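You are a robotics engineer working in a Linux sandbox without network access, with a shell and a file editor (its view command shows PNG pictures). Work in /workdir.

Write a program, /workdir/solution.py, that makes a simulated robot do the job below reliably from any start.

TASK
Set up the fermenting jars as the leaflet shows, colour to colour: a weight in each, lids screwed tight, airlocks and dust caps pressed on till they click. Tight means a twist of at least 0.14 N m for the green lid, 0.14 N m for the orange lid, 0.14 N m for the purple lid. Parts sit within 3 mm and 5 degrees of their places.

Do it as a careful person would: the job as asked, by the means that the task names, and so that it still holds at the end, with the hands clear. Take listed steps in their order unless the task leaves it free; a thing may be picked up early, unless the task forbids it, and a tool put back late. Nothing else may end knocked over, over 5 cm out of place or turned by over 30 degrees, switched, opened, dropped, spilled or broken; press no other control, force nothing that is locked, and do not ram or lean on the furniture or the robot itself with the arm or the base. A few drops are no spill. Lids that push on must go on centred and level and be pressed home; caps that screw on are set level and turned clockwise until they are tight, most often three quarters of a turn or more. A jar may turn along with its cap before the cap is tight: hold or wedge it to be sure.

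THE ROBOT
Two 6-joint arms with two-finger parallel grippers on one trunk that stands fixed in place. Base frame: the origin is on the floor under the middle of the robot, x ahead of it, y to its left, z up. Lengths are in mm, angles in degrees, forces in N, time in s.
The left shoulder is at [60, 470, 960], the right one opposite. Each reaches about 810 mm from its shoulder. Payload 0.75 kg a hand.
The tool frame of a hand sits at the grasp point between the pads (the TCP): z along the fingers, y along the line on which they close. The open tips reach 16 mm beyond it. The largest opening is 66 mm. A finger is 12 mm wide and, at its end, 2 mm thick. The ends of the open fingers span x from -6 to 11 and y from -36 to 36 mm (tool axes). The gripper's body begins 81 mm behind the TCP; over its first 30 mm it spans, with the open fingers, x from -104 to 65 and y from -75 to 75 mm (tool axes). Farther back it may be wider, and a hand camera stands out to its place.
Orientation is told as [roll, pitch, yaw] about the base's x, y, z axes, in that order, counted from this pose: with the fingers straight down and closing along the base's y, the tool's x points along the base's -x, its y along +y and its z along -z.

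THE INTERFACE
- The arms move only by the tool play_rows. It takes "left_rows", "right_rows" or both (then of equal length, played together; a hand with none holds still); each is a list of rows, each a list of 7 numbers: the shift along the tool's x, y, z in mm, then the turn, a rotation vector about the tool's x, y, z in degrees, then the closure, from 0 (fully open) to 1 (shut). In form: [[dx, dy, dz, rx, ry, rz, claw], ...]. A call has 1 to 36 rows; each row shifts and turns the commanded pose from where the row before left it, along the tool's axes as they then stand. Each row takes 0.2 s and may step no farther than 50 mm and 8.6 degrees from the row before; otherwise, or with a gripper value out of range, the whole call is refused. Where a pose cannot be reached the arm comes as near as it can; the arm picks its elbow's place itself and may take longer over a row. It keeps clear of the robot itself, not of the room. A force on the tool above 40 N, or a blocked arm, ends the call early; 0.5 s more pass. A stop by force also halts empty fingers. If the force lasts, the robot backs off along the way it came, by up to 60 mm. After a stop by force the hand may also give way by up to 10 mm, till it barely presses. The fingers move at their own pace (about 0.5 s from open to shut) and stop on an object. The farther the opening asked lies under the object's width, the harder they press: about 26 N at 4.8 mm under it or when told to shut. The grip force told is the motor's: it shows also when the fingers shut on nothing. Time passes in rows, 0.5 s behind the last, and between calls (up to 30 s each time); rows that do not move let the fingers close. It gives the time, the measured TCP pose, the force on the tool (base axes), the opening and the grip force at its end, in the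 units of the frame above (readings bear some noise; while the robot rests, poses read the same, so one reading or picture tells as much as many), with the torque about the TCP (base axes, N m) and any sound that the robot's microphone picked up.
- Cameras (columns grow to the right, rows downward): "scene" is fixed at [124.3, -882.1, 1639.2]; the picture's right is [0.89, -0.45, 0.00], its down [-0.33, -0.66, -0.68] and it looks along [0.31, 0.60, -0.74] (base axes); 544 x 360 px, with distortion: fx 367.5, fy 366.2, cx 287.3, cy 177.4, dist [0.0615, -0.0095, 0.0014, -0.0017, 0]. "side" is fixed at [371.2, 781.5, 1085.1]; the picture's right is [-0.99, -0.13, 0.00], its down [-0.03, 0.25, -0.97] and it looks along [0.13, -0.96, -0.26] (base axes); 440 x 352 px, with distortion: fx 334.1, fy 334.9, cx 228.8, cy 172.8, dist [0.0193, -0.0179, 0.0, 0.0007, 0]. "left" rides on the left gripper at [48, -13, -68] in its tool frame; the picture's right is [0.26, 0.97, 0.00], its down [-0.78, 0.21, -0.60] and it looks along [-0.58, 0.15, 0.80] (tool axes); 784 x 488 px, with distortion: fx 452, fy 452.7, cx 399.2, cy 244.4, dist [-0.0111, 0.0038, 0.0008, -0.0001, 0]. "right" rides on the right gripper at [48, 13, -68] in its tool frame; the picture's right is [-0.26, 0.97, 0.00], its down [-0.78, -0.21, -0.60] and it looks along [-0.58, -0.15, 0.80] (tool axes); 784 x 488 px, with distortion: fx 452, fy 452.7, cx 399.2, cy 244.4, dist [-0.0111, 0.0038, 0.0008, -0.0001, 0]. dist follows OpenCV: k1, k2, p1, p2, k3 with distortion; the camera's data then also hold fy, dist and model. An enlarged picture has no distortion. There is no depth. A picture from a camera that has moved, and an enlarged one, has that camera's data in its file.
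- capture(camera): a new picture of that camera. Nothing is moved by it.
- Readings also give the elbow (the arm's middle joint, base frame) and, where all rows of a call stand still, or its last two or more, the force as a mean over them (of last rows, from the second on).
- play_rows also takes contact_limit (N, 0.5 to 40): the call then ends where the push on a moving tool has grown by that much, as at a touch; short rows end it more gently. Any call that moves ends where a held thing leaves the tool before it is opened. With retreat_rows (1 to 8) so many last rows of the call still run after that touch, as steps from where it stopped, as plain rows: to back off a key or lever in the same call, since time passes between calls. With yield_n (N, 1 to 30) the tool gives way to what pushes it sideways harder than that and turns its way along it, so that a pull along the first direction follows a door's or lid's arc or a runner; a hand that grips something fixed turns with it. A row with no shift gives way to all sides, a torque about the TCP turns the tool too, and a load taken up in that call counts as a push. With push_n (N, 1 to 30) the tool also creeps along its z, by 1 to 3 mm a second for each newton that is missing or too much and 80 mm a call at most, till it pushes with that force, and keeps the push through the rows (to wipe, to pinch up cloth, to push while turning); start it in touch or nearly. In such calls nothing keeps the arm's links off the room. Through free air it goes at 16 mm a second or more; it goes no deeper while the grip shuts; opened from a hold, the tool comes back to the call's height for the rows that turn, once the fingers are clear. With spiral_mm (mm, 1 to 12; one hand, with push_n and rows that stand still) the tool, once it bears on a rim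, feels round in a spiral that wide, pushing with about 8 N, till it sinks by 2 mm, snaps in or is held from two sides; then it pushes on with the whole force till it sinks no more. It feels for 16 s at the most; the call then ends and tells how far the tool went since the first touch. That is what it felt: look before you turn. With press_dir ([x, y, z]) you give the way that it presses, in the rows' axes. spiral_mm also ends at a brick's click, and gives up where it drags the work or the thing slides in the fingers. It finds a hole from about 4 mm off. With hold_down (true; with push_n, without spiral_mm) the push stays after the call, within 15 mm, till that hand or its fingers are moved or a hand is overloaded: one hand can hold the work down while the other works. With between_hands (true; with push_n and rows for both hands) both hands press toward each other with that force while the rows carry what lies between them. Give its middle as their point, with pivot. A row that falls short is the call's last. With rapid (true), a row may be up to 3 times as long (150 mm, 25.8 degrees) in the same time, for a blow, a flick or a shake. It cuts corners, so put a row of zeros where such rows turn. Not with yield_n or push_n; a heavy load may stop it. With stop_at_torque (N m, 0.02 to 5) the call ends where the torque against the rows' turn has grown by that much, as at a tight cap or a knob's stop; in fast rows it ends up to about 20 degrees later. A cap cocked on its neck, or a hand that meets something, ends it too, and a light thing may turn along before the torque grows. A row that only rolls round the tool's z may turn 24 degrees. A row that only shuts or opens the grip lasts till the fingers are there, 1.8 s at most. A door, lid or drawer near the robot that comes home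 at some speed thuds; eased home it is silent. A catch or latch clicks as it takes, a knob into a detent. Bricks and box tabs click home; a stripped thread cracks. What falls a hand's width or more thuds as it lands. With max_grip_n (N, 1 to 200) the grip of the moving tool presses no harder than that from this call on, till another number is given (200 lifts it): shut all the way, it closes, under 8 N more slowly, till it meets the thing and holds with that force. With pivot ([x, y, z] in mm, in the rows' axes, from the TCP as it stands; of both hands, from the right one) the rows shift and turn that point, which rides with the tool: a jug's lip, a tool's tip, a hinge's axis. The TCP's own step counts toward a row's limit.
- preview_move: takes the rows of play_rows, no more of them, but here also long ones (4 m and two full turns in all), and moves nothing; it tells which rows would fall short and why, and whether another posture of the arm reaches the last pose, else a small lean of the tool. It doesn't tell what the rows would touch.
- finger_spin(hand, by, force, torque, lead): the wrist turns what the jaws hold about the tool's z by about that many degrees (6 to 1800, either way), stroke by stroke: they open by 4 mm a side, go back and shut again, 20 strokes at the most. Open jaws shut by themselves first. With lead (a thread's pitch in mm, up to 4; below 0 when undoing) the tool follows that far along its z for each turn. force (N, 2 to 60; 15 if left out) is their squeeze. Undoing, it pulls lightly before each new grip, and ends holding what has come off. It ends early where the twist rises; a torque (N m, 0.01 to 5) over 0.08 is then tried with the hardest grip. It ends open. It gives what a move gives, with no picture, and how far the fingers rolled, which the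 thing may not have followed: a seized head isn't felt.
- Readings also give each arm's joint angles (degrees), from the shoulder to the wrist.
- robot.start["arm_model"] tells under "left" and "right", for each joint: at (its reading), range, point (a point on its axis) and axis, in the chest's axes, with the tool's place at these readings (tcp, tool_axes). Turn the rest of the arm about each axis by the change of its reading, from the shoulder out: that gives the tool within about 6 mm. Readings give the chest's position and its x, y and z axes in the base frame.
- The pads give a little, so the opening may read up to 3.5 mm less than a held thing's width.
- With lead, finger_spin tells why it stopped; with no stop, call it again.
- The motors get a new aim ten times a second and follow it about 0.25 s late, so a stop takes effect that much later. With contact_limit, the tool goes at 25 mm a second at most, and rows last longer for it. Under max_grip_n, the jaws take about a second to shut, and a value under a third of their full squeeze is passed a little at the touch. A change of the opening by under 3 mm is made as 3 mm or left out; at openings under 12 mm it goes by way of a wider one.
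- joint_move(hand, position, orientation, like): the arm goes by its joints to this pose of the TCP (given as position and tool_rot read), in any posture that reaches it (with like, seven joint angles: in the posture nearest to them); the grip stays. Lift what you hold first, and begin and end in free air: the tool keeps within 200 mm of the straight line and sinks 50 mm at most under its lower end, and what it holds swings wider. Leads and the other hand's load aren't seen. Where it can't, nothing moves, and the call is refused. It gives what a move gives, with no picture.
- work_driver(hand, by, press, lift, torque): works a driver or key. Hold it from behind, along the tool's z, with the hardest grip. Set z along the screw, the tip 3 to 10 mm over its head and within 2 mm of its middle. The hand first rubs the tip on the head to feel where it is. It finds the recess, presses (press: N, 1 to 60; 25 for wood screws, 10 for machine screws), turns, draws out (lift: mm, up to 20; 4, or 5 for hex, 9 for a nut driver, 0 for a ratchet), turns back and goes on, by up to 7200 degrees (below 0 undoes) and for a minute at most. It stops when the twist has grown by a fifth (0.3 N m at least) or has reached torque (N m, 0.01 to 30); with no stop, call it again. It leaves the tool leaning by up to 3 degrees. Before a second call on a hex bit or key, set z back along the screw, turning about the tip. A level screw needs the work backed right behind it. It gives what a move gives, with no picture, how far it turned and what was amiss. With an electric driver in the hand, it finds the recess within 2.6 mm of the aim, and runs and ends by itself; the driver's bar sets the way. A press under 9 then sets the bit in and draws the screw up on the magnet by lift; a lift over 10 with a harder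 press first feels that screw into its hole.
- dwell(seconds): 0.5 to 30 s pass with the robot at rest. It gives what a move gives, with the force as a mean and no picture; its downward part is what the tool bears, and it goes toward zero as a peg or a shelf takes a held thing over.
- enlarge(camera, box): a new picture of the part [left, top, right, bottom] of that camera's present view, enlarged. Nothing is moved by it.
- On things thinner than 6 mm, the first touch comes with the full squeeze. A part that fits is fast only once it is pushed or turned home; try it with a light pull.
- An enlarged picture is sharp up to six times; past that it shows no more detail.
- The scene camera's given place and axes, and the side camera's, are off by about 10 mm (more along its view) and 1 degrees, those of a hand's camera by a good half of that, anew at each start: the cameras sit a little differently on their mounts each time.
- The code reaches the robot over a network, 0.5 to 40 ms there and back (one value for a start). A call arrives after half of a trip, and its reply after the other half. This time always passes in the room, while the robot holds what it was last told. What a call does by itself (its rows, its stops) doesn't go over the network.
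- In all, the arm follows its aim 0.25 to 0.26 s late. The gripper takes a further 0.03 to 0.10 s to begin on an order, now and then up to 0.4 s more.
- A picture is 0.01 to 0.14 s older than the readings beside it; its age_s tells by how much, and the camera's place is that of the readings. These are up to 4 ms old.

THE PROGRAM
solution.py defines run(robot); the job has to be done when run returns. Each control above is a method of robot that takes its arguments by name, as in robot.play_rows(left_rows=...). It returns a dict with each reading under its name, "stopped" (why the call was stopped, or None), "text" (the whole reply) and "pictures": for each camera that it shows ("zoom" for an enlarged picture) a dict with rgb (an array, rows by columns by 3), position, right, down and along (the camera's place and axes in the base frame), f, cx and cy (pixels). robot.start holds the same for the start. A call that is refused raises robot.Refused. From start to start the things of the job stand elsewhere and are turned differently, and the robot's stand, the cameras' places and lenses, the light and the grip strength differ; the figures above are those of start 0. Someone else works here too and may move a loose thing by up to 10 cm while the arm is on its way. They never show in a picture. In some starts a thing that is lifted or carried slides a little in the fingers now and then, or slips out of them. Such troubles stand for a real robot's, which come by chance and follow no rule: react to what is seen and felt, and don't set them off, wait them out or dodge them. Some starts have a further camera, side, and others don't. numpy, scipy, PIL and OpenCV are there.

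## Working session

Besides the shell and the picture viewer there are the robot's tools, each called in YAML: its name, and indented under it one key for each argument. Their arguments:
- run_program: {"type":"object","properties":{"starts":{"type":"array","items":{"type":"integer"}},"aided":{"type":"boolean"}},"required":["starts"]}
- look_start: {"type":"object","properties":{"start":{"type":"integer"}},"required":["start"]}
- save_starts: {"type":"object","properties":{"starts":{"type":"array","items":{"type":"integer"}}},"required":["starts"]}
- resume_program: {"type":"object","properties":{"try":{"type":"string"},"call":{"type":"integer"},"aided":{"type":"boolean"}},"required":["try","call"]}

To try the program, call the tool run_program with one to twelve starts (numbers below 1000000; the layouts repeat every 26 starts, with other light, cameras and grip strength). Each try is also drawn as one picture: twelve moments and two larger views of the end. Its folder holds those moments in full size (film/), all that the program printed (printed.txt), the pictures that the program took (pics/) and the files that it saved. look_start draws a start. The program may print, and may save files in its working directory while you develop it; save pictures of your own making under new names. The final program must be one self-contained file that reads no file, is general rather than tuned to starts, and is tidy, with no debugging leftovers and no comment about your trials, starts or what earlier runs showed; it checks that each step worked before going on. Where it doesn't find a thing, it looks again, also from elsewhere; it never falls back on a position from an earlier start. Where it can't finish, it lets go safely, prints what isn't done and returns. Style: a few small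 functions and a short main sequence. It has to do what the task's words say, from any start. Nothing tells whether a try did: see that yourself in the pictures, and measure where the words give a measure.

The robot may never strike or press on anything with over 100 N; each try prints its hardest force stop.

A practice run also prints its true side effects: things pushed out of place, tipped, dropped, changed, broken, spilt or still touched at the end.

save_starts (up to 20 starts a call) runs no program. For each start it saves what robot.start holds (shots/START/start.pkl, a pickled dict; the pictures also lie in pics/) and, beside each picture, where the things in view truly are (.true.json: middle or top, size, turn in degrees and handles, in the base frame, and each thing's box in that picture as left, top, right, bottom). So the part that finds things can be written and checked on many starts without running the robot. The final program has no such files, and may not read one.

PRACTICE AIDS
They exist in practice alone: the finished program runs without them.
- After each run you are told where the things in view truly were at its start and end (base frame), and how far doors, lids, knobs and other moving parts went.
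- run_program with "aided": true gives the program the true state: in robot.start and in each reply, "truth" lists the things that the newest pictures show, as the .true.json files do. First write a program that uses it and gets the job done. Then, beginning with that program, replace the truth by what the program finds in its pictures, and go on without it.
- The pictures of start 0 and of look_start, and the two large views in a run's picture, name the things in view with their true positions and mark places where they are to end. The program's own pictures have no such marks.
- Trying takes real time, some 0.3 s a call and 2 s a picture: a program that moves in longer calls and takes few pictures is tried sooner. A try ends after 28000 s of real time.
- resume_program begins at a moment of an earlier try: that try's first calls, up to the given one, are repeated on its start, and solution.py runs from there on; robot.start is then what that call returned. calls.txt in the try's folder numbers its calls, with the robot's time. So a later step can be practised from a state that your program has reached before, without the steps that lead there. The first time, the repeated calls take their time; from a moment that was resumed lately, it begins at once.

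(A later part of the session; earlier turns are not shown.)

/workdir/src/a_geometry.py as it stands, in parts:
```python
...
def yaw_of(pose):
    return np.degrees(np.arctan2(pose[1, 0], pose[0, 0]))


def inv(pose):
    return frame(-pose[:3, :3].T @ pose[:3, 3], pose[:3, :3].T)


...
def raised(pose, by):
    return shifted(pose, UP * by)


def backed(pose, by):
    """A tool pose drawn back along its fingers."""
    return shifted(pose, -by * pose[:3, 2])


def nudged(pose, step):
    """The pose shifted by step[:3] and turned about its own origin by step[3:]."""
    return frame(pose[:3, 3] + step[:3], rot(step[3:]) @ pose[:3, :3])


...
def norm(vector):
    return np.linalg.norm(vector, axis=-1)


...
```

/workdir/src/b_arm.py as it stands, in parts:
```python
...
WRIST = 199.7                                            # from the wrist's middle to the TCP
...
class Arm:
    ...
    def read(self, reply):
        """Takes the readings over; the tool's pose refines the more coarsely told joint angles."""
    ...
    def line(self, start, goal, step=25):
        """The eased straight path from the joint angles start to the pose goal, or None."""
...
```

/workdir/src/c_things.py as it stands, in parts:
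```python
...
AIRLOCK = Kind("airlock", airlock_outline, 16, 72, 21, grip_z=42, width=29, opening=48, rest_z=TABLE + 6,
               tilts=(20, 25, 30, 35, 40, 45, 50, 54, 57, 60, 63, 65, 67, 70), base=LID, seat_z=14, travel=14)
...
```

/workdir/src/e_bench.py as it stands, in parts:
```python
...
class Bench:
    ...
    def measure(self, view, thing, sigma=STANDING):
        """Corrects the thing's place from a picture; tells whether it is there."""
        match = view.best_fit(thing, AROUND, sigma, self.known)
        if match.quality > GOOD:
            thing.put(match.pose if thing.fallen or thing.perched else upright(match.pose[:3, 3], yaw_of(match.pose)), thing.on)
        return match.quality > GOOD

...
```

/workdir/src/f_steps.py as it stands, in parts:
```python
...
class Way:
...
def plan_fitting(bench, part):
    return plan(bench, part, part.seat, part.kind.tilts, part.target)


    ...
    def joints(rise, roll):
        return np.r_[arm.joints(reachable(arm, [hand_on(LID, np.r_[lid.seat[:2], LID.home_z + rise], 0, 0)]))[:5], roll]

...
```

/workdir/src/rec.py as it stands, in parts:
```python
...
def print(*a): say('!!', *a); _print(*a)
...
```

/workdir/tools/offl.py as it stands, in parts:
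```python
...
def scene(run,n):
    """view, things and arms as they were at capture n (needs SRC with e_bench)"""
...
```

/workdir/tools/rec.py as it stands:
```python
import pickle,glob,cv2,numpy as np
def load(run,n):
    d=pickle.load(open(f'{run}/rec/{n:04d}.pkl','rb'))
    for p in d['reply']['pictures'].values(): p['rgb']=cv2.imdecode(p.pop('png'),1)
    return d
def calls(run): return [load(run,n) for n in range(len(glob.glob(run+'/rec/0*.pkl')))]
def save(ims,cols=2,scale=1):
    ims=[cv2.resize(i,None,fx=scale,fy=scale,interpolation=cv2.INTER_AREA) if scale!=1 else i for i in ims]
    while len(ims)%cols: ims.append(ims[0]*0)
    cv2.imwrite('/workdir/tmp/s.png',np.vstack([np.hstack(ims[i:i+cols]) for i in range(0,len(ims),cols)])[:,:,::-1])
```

```bash
cd /workdir && cat src/hooks.py src/rec.py tools/lg.sh tools/mkh.sh; for s in 110 120 123 119 114; do echo "--- $s"; grep -n '^==\|^!!\|^\*\*' runs/026_start$s/log.txt | cut -c1-170 | tail -40; done
```

```text
# ---- development only: drops things on purpose, to practise the recovery
PLACES = {(630,-124):0,(600,-42):1,(592,-162):2,(613,-135):3,(626,-133):4,(574,-119):5,(631,-133):6,(570,-121):7,(566,-145):8,(601,-60):9,(627,-67):10,(634,-170):11,(587,-74):12,(625,-124):13,(608,-51):14,(601,-128):15,(626,-140):16,(633,-148):17,(622,-60):18,(575,-134):19,(583,-46):20,(600,-125):21,(632,-162):22,(626,-128):23,(561,-150):24,(599,-166):25}
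TESTS = eval(open('/workdir/tmp/tests.txt').read()) if 0 else __TESTS__
TODO = []; _follow2 = Arm.follow; BUSY = [False]; COUNT = {}
def _drop(arm, why):
    say('** DROP', arm.held, why, arm.pose[:3, 3]); BUSY[0] = True
    arm.grip(min(66, arm.held.kind.width + 14)); arm.grip(0); BUSY[0] = False
    raise Trouble('dropped on purpose')
def follow(arm, path, force=(0, 0, 0), rest=2):
    t = arm.held
    if t and TODO and not BUSY[0] and len(path) > 1:
        kind, colour, when, arg = TODO[0]
        if t.kind.name == kind and colour in (None, t.colour) and not t.origin.fallen and (t.kind is HOLDER or B[0].holder_place is not None):
            end = arm.tool(path[-1]); far = norm((end - arm.pose)[:2, 3]) > 40; lift = not far and end[2, 3] > arm.pose[2, 3] + 20
            if when == 'x' and far:
                xs = [(arm.tool(q) @ t.local)[0, 3] for q in path]
                if xs[-1] < arg:
                    TODO.pop(0); _follow2(arm, path[:int(np.argmax(np.array(xs) < arg)) + 1]); _drop(arm, when)
            elif when == 'lift' and lift:
                TODO.pop(0); _follow2(arm, path)
                if arg is not None:
                    BUSY[0] = True; axis = arm.pose[:3, :3] @ np.array(arg, float); arm.move(nudged(arm.pose, np.r_[0, 0, 10, axis]))
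                _drop(arm, when)
            elif when == 'way' and far:
                TODO.pop(0); _follow2(arm, path[:max(1, int(len(path) * arg))]); _drop(arm, when)
    return _follow2(arm, path, force, rest)
Arm.follow = follow
_run2 = run
def run(robot):
    c = [t['centre'] for t in robot.start['truth'] if 'holder' in t['name']][0]
    TODO[:] = TESTS.get(PLACES[min(PLACES, key=lambda p: abs(p[0] - c[0]) + abs(p[1] - c[1]))], []); say('tests', TODO)
    return _run2(robot)

# ---- development recorder (not part of the final program)
import pickle as _pk, os as _os, time as _time, traceback as _tb
np.set_printoptions(precision=1, suppress=True, linewidth=220)
T0 = _time.time()
def say(*a):
    with open('log.txt', 'a') as f: f.write(' '.join(map(str, a)) + '\n')
class Recorder:
    def __init__(s, robot, n=0):
        s.robot, s.start, s.Refused, s.n, s.truth, s.time = robot, robot.start, robot.Refused, n, {}, 0
        _os.makedirs('rec', exist_ok=True); s.keep('start', {}, robot.start)
    def keep(s, name, k, r):
        s.last = r; s.time = r.get('time', s.time); pics = {c: {a: b for a, b in p.items() if a != 'rgb'} for c, p in (r.get('pictures') or {}).items()}
        if name in ('capture', 'start'):
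            for c, p in (r.get('pictures') or {}).items(): pics[c]['png'] = cv2.imencode('.png', p['rgb'], [16, 1])[1]
        else: pics = {}
        _pk.dump(dict(name=name, args=k, reply={**r, 'pictures': pics}, state=state(B[0]) if B and name == 'capture' else None), open(f'rec/{s.n:04d}.pkl', 'wb')); s.n += 1
    def __getattr__(s, name):
        def call(**k):
            r = getattr(s.robot, name)(**k); s.keep(name, k, r); return r
        return call
MOVES = []; B = []; G = [np.eye(4)]
def state(b):
    al = [b.holder] + b.parts + b.arms; ix = lambda o: None if o is None else next(i for i, a in enumerate(al) if a is o)
    return dict(things=[(t.local, ix(t.on), t.done) for t in al[:16]], busy=ix(b.busy), place=b.holder_place, fix=[(f.pose, f.half, f.radius, f.top) for f in b.fixtures], G=G[0],
                arms=[dict({k: v for k, v in vars(a).items() if k not in ('robot', 'held', 'optics')}, held=ix(a.held)) for a in b.arms])
def restore(b, d):
    al = [b.holder] + b.parts + b.arms; ob = lambda i: None if i is None else al[i]
    for t, (l, on, done) in zip(al, d['things']): t.local, t.on, t.done = l, ob(on), done
    for t in al[:16]:
        if t.seated: t.on.bears.append(t)
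    for a, v in zip(b.arms, d['arms']): vars(a).update(v); a.held = ob(v['held'])
    b.busy, b.holder_place, b.fixtures, G[0] = ob(d['busy']), d['place'], [Block(*f) for f in d['fix']], d['G']
def true_of(thing, r):
    food = {'green': 'cabbage', 'orange': 'carrot', 'purple': 'beetroot'}
    name = {HOLDER: 'jar holder', WEIGHT: 'pickle weight', JAR: f'{food.get(thing.colour)} jar'}.get(thing.kind, str(thing))
    c = [t for t in r.get('truth') or [] if t['name'] == name]
    if not c: return None
    t = min(c, key=lambda t: norm(np.array(t['centre']) - thing.at)); return np.array(t['centre'], float), t
def vs_truth(thing, r):
    t = true_of(thing, r)
    if t is None: return ''
    return f"ERR{apply(G[0] @ thing.pose, UP * thing.kind.height / 2) - t[0]} tilt{t[1]['tilt']}" + (f" yaw{yaw_of(G[0] @ thing.pose) - t[1]['yaw']:.1f}" if thing.kind is HOLDER else '')
def _logged(method):
    inner = getattr(Arm, method)
    def outer(s, *a, **k):
        q0, n0 = s.q, s.robot.n
        try: return inner(s, *a, **k)
        finally:
          if s.robot.n > n0:
            r = s.robot.last; e = ''
            if method == 'follow':
                F = (a[1:2] or [k.get('force', (0, 0, 0))])[0]
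                e = f'e{difference(s.pose, s.tool(a[0][-1]))} n{len(a[0])}' + (f' f{np.array(F)}' if np.any(F) else '')
                MOVES.append(dict(n=s.robot.n - 1, side=s.side, q0=q0, path=np.array(a[0]), q=s.q, cmd=s.command, load=s.load, force=F, held=s.held is not None))
            extra = [l for l in r['text'].split('\n') if not l.startswith(('left_', 'right_', 'time', 'chest', 'left joints', 'right joints'))]
            say(f"  #{s.robot.n - 1} {s.robot.time:.0f}s {s.side[0]} {method} p{s.pose[:3, 3]}", e, f"F{np.round(r[s.side + '_contact_force']).astype(int)[2]} Mz{s.twist} g{s.gap}", r['stopped'] or '', extra or '')
    setattr(Arm, method, outer)
for _m in ('follow', 'grip'): _logged(_m)
LASTFIT = [None]; _fit = View.best_fit
def _f(s, *a, **k): LASTFIT[:] = [_fit(s, *a, **k)]; return LASTFIT[0]
View.best_fit = _f
_measure = Bench.measure
def _m2(b, view, thing, *a, **k):
    at = thing.at; ok = _measure(b, view, thing, *a, **k); rb = view.arm.robot
    say(f" #{rb.n - 1} SEE {thing} q{LASTFIT[0].quality:.2f} at{thing.at} d{thing.at - at}", vs_truth(thing, rb.last), '' if ok else 'NOT SEEN'); return ok
Bench.measure = _m2
_mh = measure_held
def measure_held(arm):
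    t = arm.held; p = t.pose; _mh(arm); rb = arm.robot
    say(f" #{rb.n - 1} HELD {t} q{'/'.join(f'{m.quality:.2f}' for m in LASTFIT[::-1])} d{difference(t.pose, p)}", vs_truth(t, rb.last), '| target', vs_truth(t.target, rb.last) if t.target else '')
_find = find
def find(thing, views, others):
    ok = _find(thing, views, others); say(f" FIND {thing} in {len(views)}:", thing.at if ok else 'no'); return ok
_cal = calibrate
TRUE = {}; _vi = View.__init__
def _vi2(s, arm, rgb=None):
    _vi(s, arm, rgb); s.reply = arm.robot.last
View.__init__ = _vi2
def calibrate(arms, things, views):
    t0 = _time.time(); _cal(arms, things, views); say(f'calibrated in {_time.time() - t0:.0f}s', [a.errors for a in arms])
    r = dict(truth=[t for v in views for t in v.reply.get('truth') or []]); K = [t for t in things if t.local is not None and true_of(t, r)]
    if K:
        P = np.array([t.at[:2] @ (1, 1j) for t in K]); Q = np.array([true_of(t, r)[0][:2] @ (1, 1j) for t in K]); ok = abs(P - Q) < 20; P, Q = P[ok], Q[ok]
        z = np.vdot(P - P.mean(), Q - Q.mean()); z /= abs(z); t = Q.mean() - z * P.mean(); G[0] = upright([t.real, t.imag, 0], np.angle(z, deg=True))
        say('gauge', G[0][:2, 3], round(yaw_of(G[0]), 2), [f"{t.colour[0]}{t.kind.name[0]}:{norm((apply(G[0], t.at) - true_of(t, r)[0])[:2]):.1f}" for t in K])
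_attempt = attempt; _print = print
def print(*a): say('!!', *a); _print(*a)
def attempt(bench, step, *a):
    rb = bench.arms[0].robot
    say(f"== {step.__name__} {a[0].name if a else ''} call {rb.n - 1} t{rb.time:.0f} real{_time.time() - T0:.0f}")
    _pk.dump(state(bench), open(f'rec/state{rb.n - 1:04d}.pkl', 'wb')); _pk.dump(MOVES, open('moves.pkl', 'wb'))
    return _attempt(bench, step, *a)
_init = Bench.__init__
def _init2(b, robot): _init(b, robot); B[:] = [b]
Bench.__init__ = _init2
_run = run
def run(robot):
    try:
        if RESUME is None: return _run(Recorder(robot))
        folder, n = RESUME; start = _pk.load(open(f'/workdir/runs/{folder}/rec/0000.pkl', 'rb'))['reply'] if _os.path.exists(f'/workdir/runs/{folder}/rec/0000.pkl') else None
        for p in start['pictures'].values(): p['rgb'] = cv2.imdecode(p.pop('png'), 1)
        rb = Recorder(robot, n); rb.start = start; bench = Bench(rb); restore(bench, _pk.load(open(f'/workdir/runs/{folder}/rec/state{n:04d}.pkl', 'rb')))
        if bench.holder_place is None:
            attempt(bench, bring_holder)
        for part in [p for p in bench.parts if not p.done][:STEPS]: attempt(bench, fit_one, part.kind)
        if all(p.done for p in bench.parts): attempt(bench, slide_back)
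        bench.withdraw()
    except Exception:
        say(_tb.format_exc()); raise
    finally:
        say(f'end real{_time.time() - T0:.0f} cpu{_time.process_time():.0f}'); _pk.dump(MOVES, open('moves.pkl', 'wb'))
# lg.sh RUN START FROM TO : compact log
awk -v a=$3 -v b=$4 '{ if (match($0,/#[0-9]+/)) n=substr($0,RSTART+1,RLENGTH-1)+0; if (n>=a && n<=b) print }' /workdir/runs/$1_start$2/log.txt | sed -E 's/ +/ /g; s/\[ /[/g; s/ \]/]/g; s/ follow//; s/(e\[[^ ]+ [^ ]+ [^ ]+) [^]]*\]/\1]/; s/-0\. /0 /g; s/\. / /g; s/ tilt0//g' | cut -c1-${5:-170}
# mkh.sh 'TESTS dict': dev build with the drop hooks
cd /workdir; ./mk.sh dev >/dev/null; python3 - "$1" <<'P'
import sys
s=open('/workdir/src/hooks.py').read().replace("eval(open('/workdir/tmp/tests.txt').read()) if 0 else __TESTS__",sys.argv[1]); open('/workdir/solution.py','a').write(s)
P
python3 -m py_compile solution.py && wc -l solution.py
--- 110
2:== survey  call 0 t0 real0
30:== bring_holder  call 52 t80 real298
104:== fit_one jar call 140 t257 real523
125:== fit_one jar call 164 t305 real588
135:** DROP orange jar lift [567.4 205.3 877. ]
138:!! fit_one: dropped on purpose
198:== fit_one jar call 254 t480 real820
216:== fit_one weight call 275 t515 real869
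242:== fit_one weight call 304 t565 real938
261:== fit_one weight call 325 t599 real980
286:== fit_one lid call 352 t639 real1038
335:== fit_one lid call 408 t755 real1210
386:== fit_one lid call 466 t873 real1379
435:== fit_one airlock call 522 t984 real1550
455:== fit_one airlock call 546 t1033 real1626
475:== fit_one airlock call 568 t1075 real1692
495:== fit_one dust cap call 592 t1121 real1764
516:== fit_one dust cap call 616 t1170 real1837
536:== fit_one dust cap call 638 t1205 real1891
555:== slide_back  call 659 t1239 real1946
574:!! slide_back: the holder is not back in its place
578:!! slide_back: the holder is not back in its place
582:!! slide_back: the holder is not back in its place
586:!! slide_back: the holder is not back in its place
590:!! slide_back: the holder is not back in its place
594:!! slide_back: the holder is not back in its place
595:!! Not done: holder back in its place
597:== withdraw  call 707 t1302 real2034
--- 120
2:== survey  call 0 t0 real0
30:== bring_holder  call 52 t80 real249
114:** DROP holder x [ 470.9 -147.1  834.9]
117:!! bring_holder: dropped on purpose
182:== fit_one jar call 224 t406 real710
200:== fit_one jar call 245 t447 real768
218:== fit_one jar call 265 t479 real820
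236:== fit_one weight call 287 t523 real883
255:== fit_one weight call 309 t565 real942
273:== fit_one weight call 329 t603 real1000
290:== fit_one lid call 348 t639 real1051
340:== fit_one lid call 405 t757 real1222
391:== fit_one lid call 463 t876 real1412
440:== fit_one airlock call 520 t991 real1582
459:== fit_one airlock call 541 t1036 real1657
478:== fit_one airlock call 562 t1073 real1720
497:== fit_one dust cap call 583 t1108 real1779
518:== fit_one dust cap call 608 t1160 real1862
537:== fit_one dust cap call 629 t1196 real1922
557:== slide_back  call 651 t1231 real1985
618:== withdraw  call 722 t1360 real2170
--- 123
2:== survey  call 0 t0 real0
30:== bring_holder  call 52 t80 real250
91:== fit_one jar call 127 t236 real490
102:** DROP purple jar way [519.9  34.8 890.9]
105:!! fit_one: dropped on purpose
129:!! fit_one: there is no way to take the purple jar
143:!! fit_one: there is no way to take the purple jar
155:!! fit_one: there is no way to take the purple jar
167:!! fit_one: there is no way to take the purple jar
179:!! fit_one: there is no way to take the purple jar
180:!! Not done: purple jar, orange jar, green jar, weight for the green jar, weight for the orange jar, weight for the purple jar, green lid, orange lid, purple lid, gre
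182:== withdraw  call 232 t420 real727
--- 119
2:== survey  call 0 t0 real0
30:== bring_holder  call 52 t79 real320
103:== fit_one jar call 139 t254 real552
124:== fit_one jar call 165 t303 real619
144:== fit_one jar call 189 t338 real672
162:== fit_one weight call 211 t383 real736
173:** DROP weight for the green jar way [411.  -27.5 913. ]
176:!! fit_one: dropped on purpose
271:== fit_one weight call 363 t641 real1069
288:== fit_one weight call 382 t675 real1123
289:!! fit_one: there is no way to take the weight for the green jar
367:!! fit_one: there is no way to take the weight for the green jar
441:!! fit_one: there is no way to take the weight for the green jar
515:!! fit_one: there is no way to take the weight for the green jar
589:!! fit_one: there is no way to take the weight for the green jar
663:!! fit_one: there is no way to take the weight for the green jar
664:!! Not done: weight for the green jar, green lid, orange lid, purple lid, green airlock, orange airlock, purple airlock, purple dust cap, orange dust cap, green dust 
666:== withdraw  call 951 t1734 real2539
--- 114
2:== survey  call 0 t0 real0
30:== bring_holder  call 52 t80 real315
80:** DROP holder x [463.1 -76.6 832.9]
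83:!! bring_holder: dropped on purpose
147:== fit_one jar call 185 t343 real655
168:== fit_one jar call 211 t391 real718
190:== fit_one jar call 236 t430 real779
209:== fit_one weight call 259 t470 real837
236:== fit_one weight call 290 t527 real915
261:== fit_one weight call 318 t578 real987
278:== fit_one lid call 337 t615 real1038
330:== fit_one lid call 396 t736 real1218
379:== fit_one lid call 452 t850 real1391
427:== fit_one airlock call 507 t961 real1559
447:== fit_one airlock call 530 t1007 real1629
466:== fit_one airlock call 551 t1047 real1696
472:!! fit_one: the right arm can't take a straight way
495:== fit_one dust cap call 590 t1132 real1817
527:== fit_one dust cap call 631 t1228 real1946
546:== fit_one dust cap call 652 t1262 real1996
565:== slide_back  call 673 t1298 real2053
623:== withdraw  call 740 t1419 real2221
```

```bash
cd /workdir && grep -n 'SEE holder\|FIND holder' runs/026_start110/log.txt | cut -c1-170; echo; bash tools/lg.sh 026 110 115 140; echo; bash tools/lg.sh 026 110 659 680
```

```text
20: FIND holder in 16: [ 636.1 -126.8  740.1]
89: #124 SEE holder q1.00 at[ 635.  -126.2  740.2] d[-0.3 -0.   0.1] ERR[-0.4 -0.2  0.2] tilt0 yaw0.6 
103: #140 SEE holder q1.00 at[368.8 -79.1 740.2] d[-0.6 -0.6  0.2] ERR[-0.3 -0.3  0.2] tilt0 yaw0.0 
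107: #145 SEE holder q0.00 at[368.8 -79.1 740.2] d[0. 0. 0.] ERR[52.7 -4.3  0.2] tilt0 yaw0.0 NOT SEEN
108: FIND holder in 1: [317.5 -76.  739.3]
127: #167 SEE holder q1.00 at[317.2 -75.6 738.7] d[-0.3  0.3 -0.6] ERR[ 1.1 -0.4 -1.3] tilt0 yaw0.0 
182: #236 SEE holder q1.00 at[317.4 -76.2 738.7] d[ 0.2 -0.6 -0.1] ERR[ 1.3 -1.  -1.3] tilt0 yaw-0.1 
200: #257 SEE holder q1.00 at[317.1 -75.5 738.9] d[-0.3  0.7  0.2] ERR[ 1.  -0.2 -1.1] tilt0 yaw-0.1 
557: #662 SEE holder q1.00 at[316.7 -74.4 738.8] d[-0.4  1.1 -0.1] ERR[-0.4  0.9 -1.2] tilt0 yaw-0.2 
573: #680 SEE holder q1.00 at[ 319.7 -172.2  739. ] d[ 2.8 -0.9  0.3] ERR[ 1.9 -1.  -1. ] tilt0 yaw0.1 
577: #685 SEE holder q1.00 at[ 318.7 -170.8  738.9] d[-1.   1.4 -0.2] ERR[ 1.   0.4 -1.1] tilt0 yaw0.0 
581: #690 SEE holder q1.00 at[ 318.9 -171.2  738.8] d[ 0.1 -0.4 -0.1] ERR[ 1.1  0.  -1.2] tilt0 yaw0.1 
585: #695 SEE holder q1.00 at[ 318.9 -170.8  738.6] d[ 0.   0.4 -0.2] ERR[ 1.2  0.4 -1.4] tilt0 yaw0.1 
589: #700 SEE holder q1.00 at[ 318.8 -170.6  738.6] d[-0.2  0.2  0. ] ERR[ 1.   0.6 -1.4] tilt0 yaw0.1 
593: #705 SEE holder q1.00 at[ 318.8 -171.   738.7] d[-0.  -0.4  0.1] ERR[ 1.   0.2 -1.3] tilt0 yaw0.2 

 #116 SEE orange dust cap q1.00 at[460.7 68.3 740.] d[-1 -0.2 0.] ERR[-0.4 0.6 0.] 
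 #116 SEE purple dust cap q1.00 at[398 111.8 739.9] d[-1.4 0.7 -0.1] ERR[-0.7 0.4 -0.1] 
 #117 216s l p[245.5 285.2 981.] e[1.4 0.8 -1.8] n11 F2 Mz-0.01 g66.1 
 #119 SEE green dust cap q1.00 at[351.5 176 739.6] d[-1.3 1 -0.4] ERR[-0.9 1 -0.4] 
 #120 219s l p[299.9 330.4 1019.4] e[-0.1 0.4 -0.6] n7 F-2 Mz0.0 g66.1 
 #122 226s r p[616.4 -180.7 814.5] e[1.4 0.6 1.8] n22 F1 Mz0.04 g50.9 
 #124 SEE holder q1.00 at[635 -126.2 740.2] d[-0.3 0 0.1] ERR[-0.4 -0.2 0.2] yaw0.6 
 #125 228s r p[622.2 -181 798.3] e[-0.9 -2 -2.1] n3 F2 Mz0.07 g50.9 
 #127 230s r p[622.8 -178.6 799.4] e[-0.3 0.5 -0.9] n1 F-1 Mz0.08 g50.9 
 #128 232s r p[643.3 -172.9 772.1] e[0.7 0.5 0.7] n7 F2 Mz0.01 g50.9 
 #129 234s r grip p[644.2 -173.1 772.1] F3 Mz0.16 g32.7 
 #130 236s r p[643.6 -172.7 817.5] e[1 0.7 6.1] n7 F-9 Mz-0.02 g32.7 
 #131 238s r p[648.3 -172 840.7] e[4.1 1.1 10.7] n2 F-8 Mz0.02 g32.7 
 #132 243s r p[504.9 -151.7 834.6] e[0.8 -0.8 4.7] n18 F-8 Mz-0.08 g32.7 
 #133 247s r p[365.6 -129.8 832.9] e[1.7 -2.2 3.] n16 F-9 Mz0.18 g32.7 
 #134 251s r p[365.3 -125.9 773.6] e[1.4 1.8 1.7] n15 F0 Mz-0.04 g32.7 
 #135 252s r p[365.5 -126.1 773.8] e[0.2 -0.3 0.2] n1 F-2 Mz0.03 g32.7 
 #136 253s r grip p[364.4 -126.1 773.2] F-1 Mz-0.08 g50.5 
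 #137 255s r p[344.8 -126.3 802.3] e[0.7 0 0.1] n4 F-4 Mz0.0 g50.5 
 #138 256s r p[336.8 -127.2 814.6] e[0.7 -0.8 0.] n1 F-6 Mz0.05 g50.5 
 #140 SEE holder q1.00 at[368.8 -79.1 740.2] d[-0.6 -0.6 0.2] ERR[-0.3 -0.3 0.2] yaw0.0 
== fit_one jar call 140 t257 real523

 #659 1239s l p[310.9 28.6 964.7] e[0.9 -1.7 0.9] n4 F-3 Mz-0.02 g57.8 
== slide_back call 659 t1239 real1946
 #660 1241s l p[251.7 62.3 994.8] e[0.3 -1.8 -1.9] n4 F0 Mz-0.07 g57.8 
 #662 SEE holder q1.00 at[316.7 -74.4 738.8] d[-0.4 1.1 -0.1] ERR[-0.4 0.9 -1.2] yaw-0.2 
 #663 1249s l p[315.2 95.1 799.1] e[-1 -1.6 1.3] n23 F4 Mz-0.05 g65.7 
 #665 1252s l p[315.3 96.3 767.1] e[-0.8 -0.4 -0.7] n5 F4 Mz0.04 g65.7 
 #666 1253s l p[315.7 88 767.3] e[-0.5 -0.6 -0.5] n1 F3 Mz-0.07 g65.7 
 #667 1254s l p[320.1 87.3 762.] e[4 9.5 -5.8] n1 f[0 0.2 0.] F4 Mz-0.31 g65.7 
 #668 1255s l p[318.5 69.5 765.8] e[2.2 2.4 -1.9] n1 f[1 -2.9 0.] F4 Mz-0.03 g65.7 
 #669 1256s l p[316.3 57.1 765.8] e[0.1 0.8 -2.] n1 f[1 -3.4 0.] F4 Mz0.19 g65.7 
 #670 1257s l p[316.1 46.2 766.4] e[-0.2 0.6 -1.4] n1 f[1.2 -3.8 0.] F3 Mz0.0 g65.7 
 #671 1258s l p[317.7 34.5 767.5] e[1.4 -0.3 -0.3] n1 f[1.4 -4.1 0.] F3 Mz-0.02 g65.7 
 #672 1260s l p[317.5 23.1 765.7] e[1.1 -0.9 -2.] n1 f[1 -3.7 0.] F3 Mz0.02 g65.7 
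 #673 1261s l p[316.6 13.9 765.3] e[0.2 0.7 -2.4] n1 f[0.6 -3 0.] F2 Mz-0.03 g65.7 
 #674 1262s l p[317.7 2.9 764.2] e[1.3 0.5 -3.6] n1 f[0.7 -3.3 0.] F4 Mz0.13 g65.7 
 #675 1263s l p[316.5 -8.5 765.3] e[0 -0.2 -2.5] n1 f[0.6 -3.3 0.] F4 Mz-0.02 g65.7 
 #676 1264s l p[318 -8.5 765.8] e[1.5 0 0.6] n1 F2 Mz0.07 g65.7 
 #677 1266s l p[318.5 8 784.7] e[0.6 -1.1 1.1] n4 F-5 Mz0.14 g65.7 
 #678 1272s l p[259.5 -27.2 995.9] e[-0.1 1 -0.7] n22 F-2 Mz-0.05 g65.7 
 #680 SEE holder q1.00 at[319.7 -172.2 739.] d[2.8 -0.9 0.3] ERR[1.9 -1 -1.] yaw0.1 
!! slide_back: the holder is not back in its place
```

```bash
cd /workdir && grep -n 'SEE holder\|FIND holder' runs/026_start120/log.txt | cut -c1-170; echo; bash tools/lg.sh 026 114 551 592
```

```text
20: FIND holder in 16: [ 624.8 -144.1  739.4]
103: #137 SEE holder q0.07 at[ 624.4 -145.7  739.4] d[0. 0. 0.] ERR[ -8.2 -63.   -0.6] tilt0 yaw0.0 NOT SEEN
104: FIND holder in 1: [632.8 -82.8 739.7]
106: #140 SEE holder q1.00 at[633.  -82.8 739.8] d[ 0.2 -0.   0.1] ERR[-0.4  0.  -0.2] tilt0 yaw-0.0 
120: #155 SEE holder q0.23 at[471.1 -96.7 740. ] d[0. 0. 0.] ERR[ -7.1   1.2 -25. ] tilt9 yaw1.7 NOT SEEN
121: FIND holder in 1: [475.4 -98.9 764.7]
123: #158 SEE holder q1.00 at[475.9 -98.5 764.9] d[0.6 0.4 0.2] ERR[ 0.2 -0.3 -0.3] tilt9 yaw-0.0 
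137: #174 SEE holder q1.00 at[634.9 -83.7 739.7] d[ 0.6 -1.2 -0.3] ERR[-0.5  0.1 -0.3] tilt0 yaw-0.4 
168: #209 SEE holder q1.00 at[635.1 -83.6 739.7] d[0.1 0.1 0. ] ERR[-0.3  0.2 -0.3] tilt0 yaw-0.5 
181: #224 SEE holder q0.95 at[370.4 -78.3 740.4] d[ 0.5 -0.5  0.4] ERR[-0.1 -0.6  0.4] tilt0 yaw0.3 
185: #229 SEE holder q1.00 at[370.2 -78.6 739.5] d[-0.2 -0.3 -0.9] ERR[-0.2 -0.9 -0.5] tilt0 yaw0.3 
202: #248 SEE holder q1.00 at[369.9 -77.6 739.4] d[-0.3  1.  -0.1] ERR[-0.5 -0.9 -0.6] tilt0 yaw0.2 
220: #269 SEE holder q0.97 at[369.7 -77.  739.8] d[-0.2  0.6  0.4] ERR[ 0.2 -0.3 -0.2] tilt0 yaw0.4 
500: #588 SEE holder q1.00 at[369.4 -76.5 739.9] d[-0.3  0.5  0.1] ERR[-0.1 -0.8 -0.1] tilt0 yaw0.1 
559: #654 SEE holder q1.00 at[369.5 -76.5 740. ] d[0.1 0.1 0.1] ERR[-0.  -0.8  0. ] tilt0 yaw0.1 
571: #668 SEE holder q1.00 at[ 370.6 -131.1  740.1] d[ 0.7 -0.2  0.1] ERR[-0.3 -0.3  0.1] tilt0 yaw0.3 
587: #688 SEE holder q1.00 at[ 457.4 -124.6  739.9] d[-0.6  0.5 -0.2] ERR[-0.5  0.2 -0.1] tilt0 yaw-0.1 
602: #705 SEE holder q1.00 at[ 544.5 -107.1  739.6] d[-1.1  1.1 -0.3] ERR[-0.6  0.6 -0.4] tilt0 yaw0.1 
617: #722 SEE holder q1.00 at[632.5 -79.4 739.4] d[ 0.2  1.1 -0.2] ERR[ 0.   0.4 -0.6] tilt0 yaw0.1 

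 #551 1047s r p[343.5 -111.4 959.1] e[1.3 -0.8 -1.] n8 F-1 Mz0.02 g48.2 
== fit_one airlock call 551 t1047 real1696
 #552 1056s r p[300.8 -190.3 896.5] e[0.7 -0.4 -0.3] n24 F2 Mz0.05 g66.0 
 #554 SEE purple lid q0.94 at[367.1 -172.6 843.9] d[-0.2 0.4 1.2] ERR[0.2 -0.1 0.9] 
 #556 1067s r p[727.8 -274.4 807.4] e[0.9 -0.4 0.6] n34 F6 Mz0.07 g47.9 
 #558 SEE purple airlock q0.97 at[797.7 -267.4 746.5] d[1.8 0 0.7] ERR[1.3 0.2 0.5] 
 #559 1070s r p[731.6 -273.6 846.7] e[-0.7 -0.3 0.1] n4 F-5 Mz-0.1 g47.9 
!! fit_one: the right arm can't take a straight way
 #561 1073s r p[732.1 -274.3 905.4] e[0 -1 -1.9] n5 F-4 Mz0.0 g47.9 
 #563 1078s r p[597.6 -321 947.4] e[0.4 1.5 -0.2] n12 F-1 Mz-0.05 g66.0 
 #565 SEE purple airlock q0.88 at[796 -267.5 745.9] d[-1.7 0 -0.5] ERR[-0.3 0.2 -0.1] 
 #566 1088s r p[299.3 -189.1 898.1] e[-0.6 0.3 0.2] n26 F4 Mz0.06 g66.0 
 #568 SEE purple lid q0.94 at[366.8 -172.5 844.] d[-0.4 0.1 0.1] ERR[-0.2 0 1.] 
 #570 1098s r p[726.5 -274.7 806.7] e[-0.5 -0.7 -0.2] n34 F6 Mz0.12 g47.9 
 #572 SEE purple airlock q0.97 at[796.7 -267.6 746.8] d[0.7 -0.2 0.9] ERR[0.4 0.1 0.8] 
 #573 1101s r p[730.8 -272.7 846.4] e[-0.4 1.1 -0.4] n4 F-5 Mz-0.09 g47.9 
 #575 1105s r p[788.2 -267.7 814.4] e[0.1 0.8 0.5] n12 F5 Mz0.03 g47.9 
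 #576 1106s r grip p[789 -269 814.2] F5 Mz0.03 g29.0 
 #577 1109s r p[787.8 -269.8 852.] e[-0.3 -1.4 -1.8] n7 F-6 Mz0.01 g29.0 
 #579 1118s r p[358.8 -175.1 956.3] e[0.4 -0.5 -0.7] n36 F4 Mz0.02 g29.0 
 #581 HELD purple airlock q0.00 d[0 0 0 0 0 0.] ERR[-0.3 -0.4 0.7] tilt1 | target ERR[-0.2 0 1.]
 #582 1120s r p[359.6 -173.8 943.5] e[0.4 0.4 -0.] n2 F3 Mz-0.07 g29.0 
 #583 1122s r p[359.4 -174.1 930.7] e[0.3 0.2 0.2] n5 F4 Mz-0.03 g29.0 
 #584 1124s r p[360.2 -173.7 927.] e[0.7 0.4 1.6] n2 f[0 0 -1.] F6 Mz0.03 g29.0 
 #585 1125s r p[359.9 -174.2 926.7] e[0.5 -0.1 1.2] n1 f[0 0 -6.] F10 Mz0.05 g29.0 
 #586 1126s r p[360 -174.2 926.6] e[0.5 -0.1 1.1] n1 f[0 0 -11.] F9 Mz-0.14 g29.0 
 #587 1127s r p[360.3 -174.1 925.6] e[0.8 0 0.1] n1 f[0 0 -16.] F18 Mz0.1 g28.7 ['heard: snap']
 #588 1128s r p[360.2 -174.2 925.7] e[-0.1 -0.1 0.1] n1 F-1 Mz-0.02 g28.7 
 #589 1129s r grip p[359.6 -174.7 925.1] F-1 Mz-0.07 g47.9 
 #590 1132s r p[304.1 -188.3 958.5] e[-0.1 0 0.2] n8 F-2 Mz0.09 g47.9 
== fit_one dust cap call 590 t1132 real1817
 #591 1140s r p[330 -450 1001.3] e[0 0 1.3] n28 F-4 Mz-0.1 g47.9 
```

```bash
cd /workdir && cat tools/other.py | head -30; timeout 500 python3 tools/other.py 2>&1 | cut -c1-190 | tail -50
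```

```text
# moves by the other person: jumps of things that no hand is near. other.py GLOB
import sys,glob,pickle,numpy as np
for run in sorted(glob.glob(f'/workdir/runs/{sys.argv[1]}_*')):
    last={}; out=[]; near={}
    for f in sorted(glob.glob(run+'/rec/0*.pkl')):
        c=pickle.load(open(f,'rb')); r=c['reply']; n=int(f[-8:-4])
        if 'left_position' not in r: continue
        H=[np.array(r[s+'_position']) for s in ('left','right')]; T=r.get('truth') or []
        W=[t for t in T if 'weight' in t['name']]
        for k,(m,p) in last.items():
            if min(np.linalg.norm(h-p) for h in H)<(170 if 'holder' in k else 45) and max(r['left_grasp_force'],r['right_grasp_force'])>10: near[k]=1
        for t in T:
            p=np.array(t['centre'],float); k=t['name']
            if 'weight' in k:
                if len(W)==3: k+=str([id(w) for w in W].index(id(t)))
                else: continue
            if k in last and np.linalg.norm(p-last[k][1])>15 and not near.get(k) and n<470: out.append(f"#{last[k][0]}-{n} t{r['time']:.0f} {k} {np.round(p-last[k][1])[:2]} hand {min(np.linalg.norm(h-last[k][1]) for h in H):.0f}")
            last[k]=(n,p)
    print(run.split('/')[-1],'; '.join(out[:2]))
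Traceback (most recent call last):
  File "/workdir/tools/other.py", line 3, in <module>
    for run in sorted(glob.glob(f'/workdir/runs/{sys.argv[1]}_*')):
                                                 ~~~~~~~~^^^
IndexError: list index out of range
```

```bash
cd /workdir && cat tools/slips.py | head -30; cat tools/sim.py; cat tools/simall.sh; cat tools/offl.py; cat tools/ed.py
```

```text
import sys,glob,pickle,numpy as np,re
# per run: changes of the true height of the held thing relative to the TCP; things moved without a hand
for run in sorted(glob.glob(f'/workdir/runs/{sys.argv[1]}*')):
    last={}; out=[]; rel={}; W=None
    for f in sorted(glob.glob(run+'/rec/0*.pkl')):
        c=pickle.load(open(f,'rb')); r=c['reply']; n=int(f[-8:-4])
        if 'left_position' not in r or not r.get('truth'): continue
        for s in ('left','right'):
            if r[s+'_grasp_force']>10:
                p=np.array(r[s+'_position']); t=min(r['truth'],key=lambda t:np.linalg.norm(np.array(t['centre'])-p)*(3 if 'jar' in t['name'] and rel.get(s,('',))[0]!=t['name'] and p[2]>840 else 1))
                if s in rel: 
                    cand=[x for x in r['truth'] if x['name']==rel[s][0]]
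                    if not cand: continue
                    t=min(cand,key=lambda t:np.linalg.norm(np.array(t['centre'])-p))
                d=t['centre'][2]-p[2]
                if s in rel and d-rel[s][1]<-4.5 and np.linalg.norm(np.array(t['centre'])-p)<400: out.append(f"#{n} {t['name']} {d-rel[s][1]:.0f} tilt{t['tilt']} g{r[s+'_finger_gap']:.0f} z{t['foot_top_z'][0]}")
                rel[s]=(t['name'],d)
            else: rel.pop(s,None)
    print(run.split('/')[-1],'; '.join(out))
# kinematic dry run of the whole program on the true layouts: no robot, no vision
import sys,types,time,pickle,copy; sys.path.insert(0,'/workdir/tools')
import os; os.environ['SRC']='a_geometry b_arm c_things d_vision e_bench f_steps'
exec(open('/workdir/tools/offl.py').read())
from layouts import layout
START=pickle.load(open('/workdir/shots/0/start.pkl','rb'))
EV=[]; ST=dict(calls=0,rows=0,pics=0); VERB=os.environ.get('V')
def follow(s,path,force=(0,0,0),rest=2):
    assert all(q is not None for q in path); ST['calls']+=1; ST['rows']+=len(path)+rest
    if len(path): s.q=np.array(path[-1])
    if s.opening: s.gap=s.opening
    s.twist=0.3 if s.q[5]>-100 and force[2]<-15 else 0
    if force[2]<-10: s.heard='snap'
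def jump(s,q): s.q=q
NEAR=[None]
def grip(s,o): s.opening=o; s.gap=o if o else NEAR[0].kind.width; ST['calls']+=1
Arm.follow,Arm.jump,Arm.grip=follow,jump,grip
_grasp=grasp
def desc(arm,pose): return f"{arm.side[0]} t{np.degrees(np.arccos(np.clip(-pose[2,2],-1,1))):.0f} a{(np.degrees(np.arctan2(-pose[0,1],-pose[1,1]))*-1+180-arm.bearing(pose[:3,3])+180)%360-180:.0f}"
def grasp(bench,arm,thing,pose,roll=None):
    NEAR[0]=thing; _grasp(bench,arm,thing,pose,roll)
    if arm.side!=thing.kind.side: EV.append(f'{thing} by {arm.side}')
    if VERB: print('  grasp',thing,thing.at,desc(arm,pose),arm.q.round())
_release=release
def release(arm,on):
    if VERB: print('    release',arm.held.at,desc(arm,arm.pose),arm.q.round())
    _release(arm,on)
class View(Camera):
    def __init__(s,arm): super().__init__(arm,arm.q,arm.gap); ST['pics']+=1
    def fit(s,thing,guess,sigma,others=(),reaches=None):
        if VERB: print('     see',thing,round(s.visible(thing,guess,others)[1],2),desc(s.arm,s.arm.pose),round(norm(s.pose[:3,3]-guess[:3,3])))
        return Match(guess,1.)
    def best_fit(s,thing,shifts,sigma,others=()): return s.fit(thing,thing.pose,sigma,others)
_park=park
def park(bench,part):
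    a=part.at; _park(bench,part); EV.append(f'park {part.colour[0]}{part.kind.name[0]} {norm(part.at-a):.0f}')
def setup(i,jit=None):
    b=Bench(types.SimpleNamespace(start=START)); T=[true_thing(t) for t in layout(i)]
    for th in [b.holder]+b.parts:
        t=next(t for t in T if t.kind is th.kind and (t.colour==th.colour or t.kind is HOLDER)); T.remove(t); th.local=t.local
    for a in b.arms: a.q=a.joints(HOMES[a.side]); a.gap=66
    rack=[t.at for t in b.parts if t.kind is AIRLOCK]; al=rack[2]-rack[1]
    b.fixtures.append(Block(upright(np.mean(rack,0),np.degrees(np.arctan2(al[1],al[0]))),(98,22),0,761)); return b
def dry(i):
    b=setup(i); EV.clear(); ST.update(calls=0,rows=0,pics=0); t0=time.time(); place=b.holder.pose; w='?'
    try:
        w='bring'; bring_holder(b); EV.append(f'holder w{HOLDER.width} {b.busy.side}')
        for p in b.parts: w=f'fit {p}'; fit_one(b,p.kind)
        w='slide'; slide_back(b); b.withdraw(); res='ok'
    except Exception as e:
        res=f'FAIL {w}: {e!r}'
        if VERB: raise
    print(i,res,f'{time.time()-t0:.0f}s',ST,EV,flush=True)
if __name__=='__main__':
    for i in (map(int,sys.argv[1:]) if sys.argv[1:] else range(26)): dry(i)
cd /workdir; (python3 tools/sim.py $(seq 0 12) > tmp/a.txt 2>&1 &  python3 tools/sim.py $(seq 13 25) > tmp/b.txt 2>&1; wait); cat tmp/a.txt tmp/b.txt
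import sys,types,time; sys.path.insert(0,'/workdir/tools')
from rec import *
import os
SRC=os.environ.get('SRC','a_geometry b_arm c_things d_vision e_bench f_steps').split()
exec(compile(''.join(open(f'/workdir/src/{n}.py').read() for n in SRC),'solution','exec'))
np.set_printoptions(precision=2,suppress=True,linewidth=220)
KINDS={'holder':HOLDER,'jar':JAR,'weight':WEIGHT,'lid':LID,'airlock':AIRLOCK,'cap':CAP}
def true_thing(t):
    n=t['name'].split(); col={'cabbage':'green','carrot':'orange','beetroot':'purple','pickle':'white','jar':'wood'}.get(n[0],n[0])
    return Thing(KINDS[n[-1]],col,None,upright([*t['centre'][:2],t['foot_top_z'][0]],t['yaw']))
def replay(run,upto=None):
    n=len(glob.glob(run+'/rec/0*.pkl')); rb=types.SimpleNamespace(start=load(run,0)['reply']); arms=[Arm(rb,'left'),Arm(rb,'right')]; views=[]
    for i in range(1,min(n,upto or n)):
        c=load(run,i); r=c['reply']
        if c['name']=='capture':
            rb.capture=lambda camera:r; v=View(arms[c['args']['camera']=='right']); v.truth=[true_thing(t) for t in r.get('truth',[])]; v.n=i; views.append(v)
        elif 'left_position' in r:
            for a in arms: a.read(r)
    return arms,views
def draw(im,view,thing,pose,others=(),col=(255,0,0)):
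    E,_=view.visible(thing,pose,others)
    if len(E):
        for p in view.project(pose,E)[0]: cv2.circle(im,tuple(np.int32(p*16)),18,col,-1,cv2.LINE_AA,4)
def scene(run,n):
    """view, things and arms as they were at capture n (needs SRC with e_bench)"""
    rb=types.SimpleNamespace(start=load(run,0)['reply']); b=Bench(rb); c=load(run,n); d=c['state']
    al=[b.holder]+b.parts+b.arms; ob=lambda i:None if i is None else al[i]
    for t,(l,on,done) in zip(al,d['things']): t.local,t.on,t.done=l,ob(on),done
    for t in al[:16]:
        if t.seated: t.on.bears.append(t)
    for a,v in zip(b.arms,d['arms']): vars(a).update(v); a.held=ob(v['held'])
    b.fixtures=[Block(*f) for f in d['fix']]; b.holder_place=d['place']
    arm=b.arms[c['args']['camera']=='right']; v=View(arm,c['reply']['pictures'][arm.side]['rgb']); v.raw=c['reply']['pictures'][arm.side]['rgb']; v.truth=c['reply'].get('truth'); v.G=d['G']
    return b,arm,v
def show_fit(v,thing,m,zoom=2,size=(392,244)):
    im=cv2.resize(v.raw,None,fx=zoom,fy=zoom,interpolation=cv2.INTER_CUBIC)
    if m.points is None: return cv2.resize(v.raw,size)
    P=v.pixels(inv(v.pose)@m.pose,m.points); bad=np.abs(v.misfit(inv(v.pose)@m.pose,m))>1.3
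    for p,e,w,b in zip(P,m.pixels,m.weights,bad):
        cv2.circle(im,tuple(np.int32((p+.5)*zoom*16-8)),22,(255,0,0) if b else (0,0,255) if w<=.1 else (0,200,0),-1,cv2.LINE_AA,4)
    lo,hi=P.min(0),P.max(0); c=(lo+hi)/2*zoom; r=max((hi-lo)[0]/size[0],(hi-lo)[1]/size[1])*zoom*1.3
    im=cv2.warpAffine(im,np.array([[1/r,0,size[0]/2-c[0]/r],[0,1/r,size[1]/2-c[1]/r]]),size,flags=cv2.INTER_AREA)
    cv2.putText(im,f'{thing.colour} {thing.kind.name} q{m.quality:.2f}',(5,14),0,0.45,(255,255,0),1); return im
def bench_at(run,n):
    """the bench as it was at the start of the step at call n"""
    run=run if run.startswith('/') else '/workdir/runs/'+run
    rb=types.SimpleNamespace(start=load(run,0)['reply']); b=Bench(rb); d=pickle.load(open(f'{run}/rec/state{n:04d}.pkl','rb'))
    al=[b.holder]+b.parts+b.arms; ob=lambda i:None if i is None else al[i]
    for t,(l,on,done) in zip(al,d['things']): t.local,t.on,t.done=l,ob(on),done
    for t in al[:16]:
        if t.seated: t.on.bears.append(t)
    for a,v in zip(b.arms,d['arms']): vars(a).update(v); a.held=ob(v['held'])
    b.fixtures=[Block(*f) for f in d['fix']]; b.holder_place=d['place']; b.busy=ob(d['busy']); return b
def sub(f,a,b,cnt=1):
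    s=open(f'/workdir/src/{f}.py').read(); assert s.count(a)>=1,(f,a); open(f'/workdir/src/{f}.py','w').write(s.replace(a,b,cnt))
def between(f,a,b,new):
    s=open(f'/workdir/src/{f}.py').read(); i=s.index(a); j=s.index(b,i) if b else len(s); open(f'/workdir/src/{f}.py','w').write(s[:i]+new+s[j:])
A,B,C,D,E,F,G='a_geometry b_arm c_things d_vision e_bench f_steps g_main'.split()
```

```bash
cd /workdir && (timeout 560 python3 tools/other.py '02[456]' 2>&1 | cut -c1-150 | grep -v '_start[0-9]* $' | tail -50); df -h /workdir | tail -1
```

```text
024_start60 #54-55 t120 pickle weight1 [-57. -73.] hand 88
024_start63 #128-130 t252 beetroot jar [41. 40.] hand 92
024_start65 #69-70 t138 purple lid [-54.  69.] hand 47
024_start69 #103-104 t196 jar holder [-12. -27.] hand 87
024_start76 #108-109 t203 green dust cap [ 5. 90.] hand 114
025_start103 #70-71 t141 pickle weight1 [-90.  31.] hand 44
025_start78 #193-195 t359 cabbage jar [41. 42.] hand 88
025_start80 #51-53 t115 purple dust cap [47. 84.] hand 43
025_start82 #69-70 t140 purple lid [-47.  27.] hand 48
025_start94 #101-102 t194 orange dust cap [77. 14.] hand 43
025_start96 #101-102 t195 purple lid [-60.  -7.] hand 47
026_start114 #110-111 t214 purple lid [-38. -45.] hand 193
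026_start123 #141-142 t268 purple dust cap [-48.  31.] hand 174
/dev/vda        252G  8.2G   73G  11% /
```

```bash
cd /workdir && cat > tmp/x.py <<'E'
exec(open('/workdir/tools/offl.py').read())
run='/workdir/runs/026_start114'
b,arm,v=scene(run,558)
part=[p for p in b.parts if p.kind is AIRLOCK and p.colour=='purple'][0]
way=plan_fitting(b,part); before=part.pose
print(b.measure(v,part), part.at, yaw_of(before), yaw_of(part.pose))
pose=part.pose@inv(before)@way.take
W=lambda p:norm((inv(nudged(arm.shoulder,arm.errors[6:12]))@backed(p,WRIST))[:3,3])
print(W(way.take),W(pose),arm.joints(way.take),arm.joints(pose),np.degrees(np.arccos(-pose[2,2])), W(raised(pose,45)))
arm.read(load(run,559)['reply']); print(arm.q, W(arm.pose), arm.line(arm.q,pose,8) is None)
E
python3 tmp/x.py; cat tools/t5.py
```

```text
True [ 797.69 -267.45  746.5 ] -0.00017529678506100755 -0.0022839238668786116
587.0876850699287 589.1351202733103 [ 17.88  69.39  39.41 -43.62  17.83  52.03] None 59.913580258931844 587.3434667203172
[ 19.28  51.93  68.19 -86.19  14.3   96.22] 531.4772988768938 True
import sys; sys.path.insert(0,'/workdir/tools')
from sim import *
import sim
for i in map(int,sys.argv[1:]):
    b=setup(i); bring_holder(b); d0=[(t.local) for t in b.parts]; rng=np.random.default_rng(i); out=[]
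    for k in range(6):
        for t,l in zip(b.parts,d0): t.local=l; t.on=None
        for a in b.arms: a.q=a.joints(HOMES[a.side]); a.gap=a.opening=66; a.held=None
        b.busy=None; jar=b.parts[k%3]
        while True:
            h=rng.uniform(0,360); c=jar.at+rot(UP*(h+rng.normal()*30))[:,0]*rng.uniform(55,100)*rng.choice([-1,1]); P=lying(c,h)
            if min(bl.distance(apply(P,np.array([[0,0,0],[0,0,55],[0,0,110]]))).min() for bl in b.blocks(jar))>32: break
        jar.local=P; t0=time.time(); n=0; res='ok'
        try:
            while jar.fallen and n<3: stand_up(b,jar); n+=1
            if jar.fallen: res='STILL'
            elif not (plan_fitting(b,jar) or plan_parking(b,jar)): res='NOFIT'
        except Trouble as e: res='FAIL '+str(e)[:30]
        out.append(f"({c[0]:.0f},{c[1]:.0f},d{norm((c-b.arms[0].shoulder[:3,3])[:2]):.0f},h{(h-b.arms[0].bearing(c)+180)%360-180:.0f}) {n} {res} {time.time()-t0:.0f}s")
    print(i,' | '.join(out),flush=True)
```

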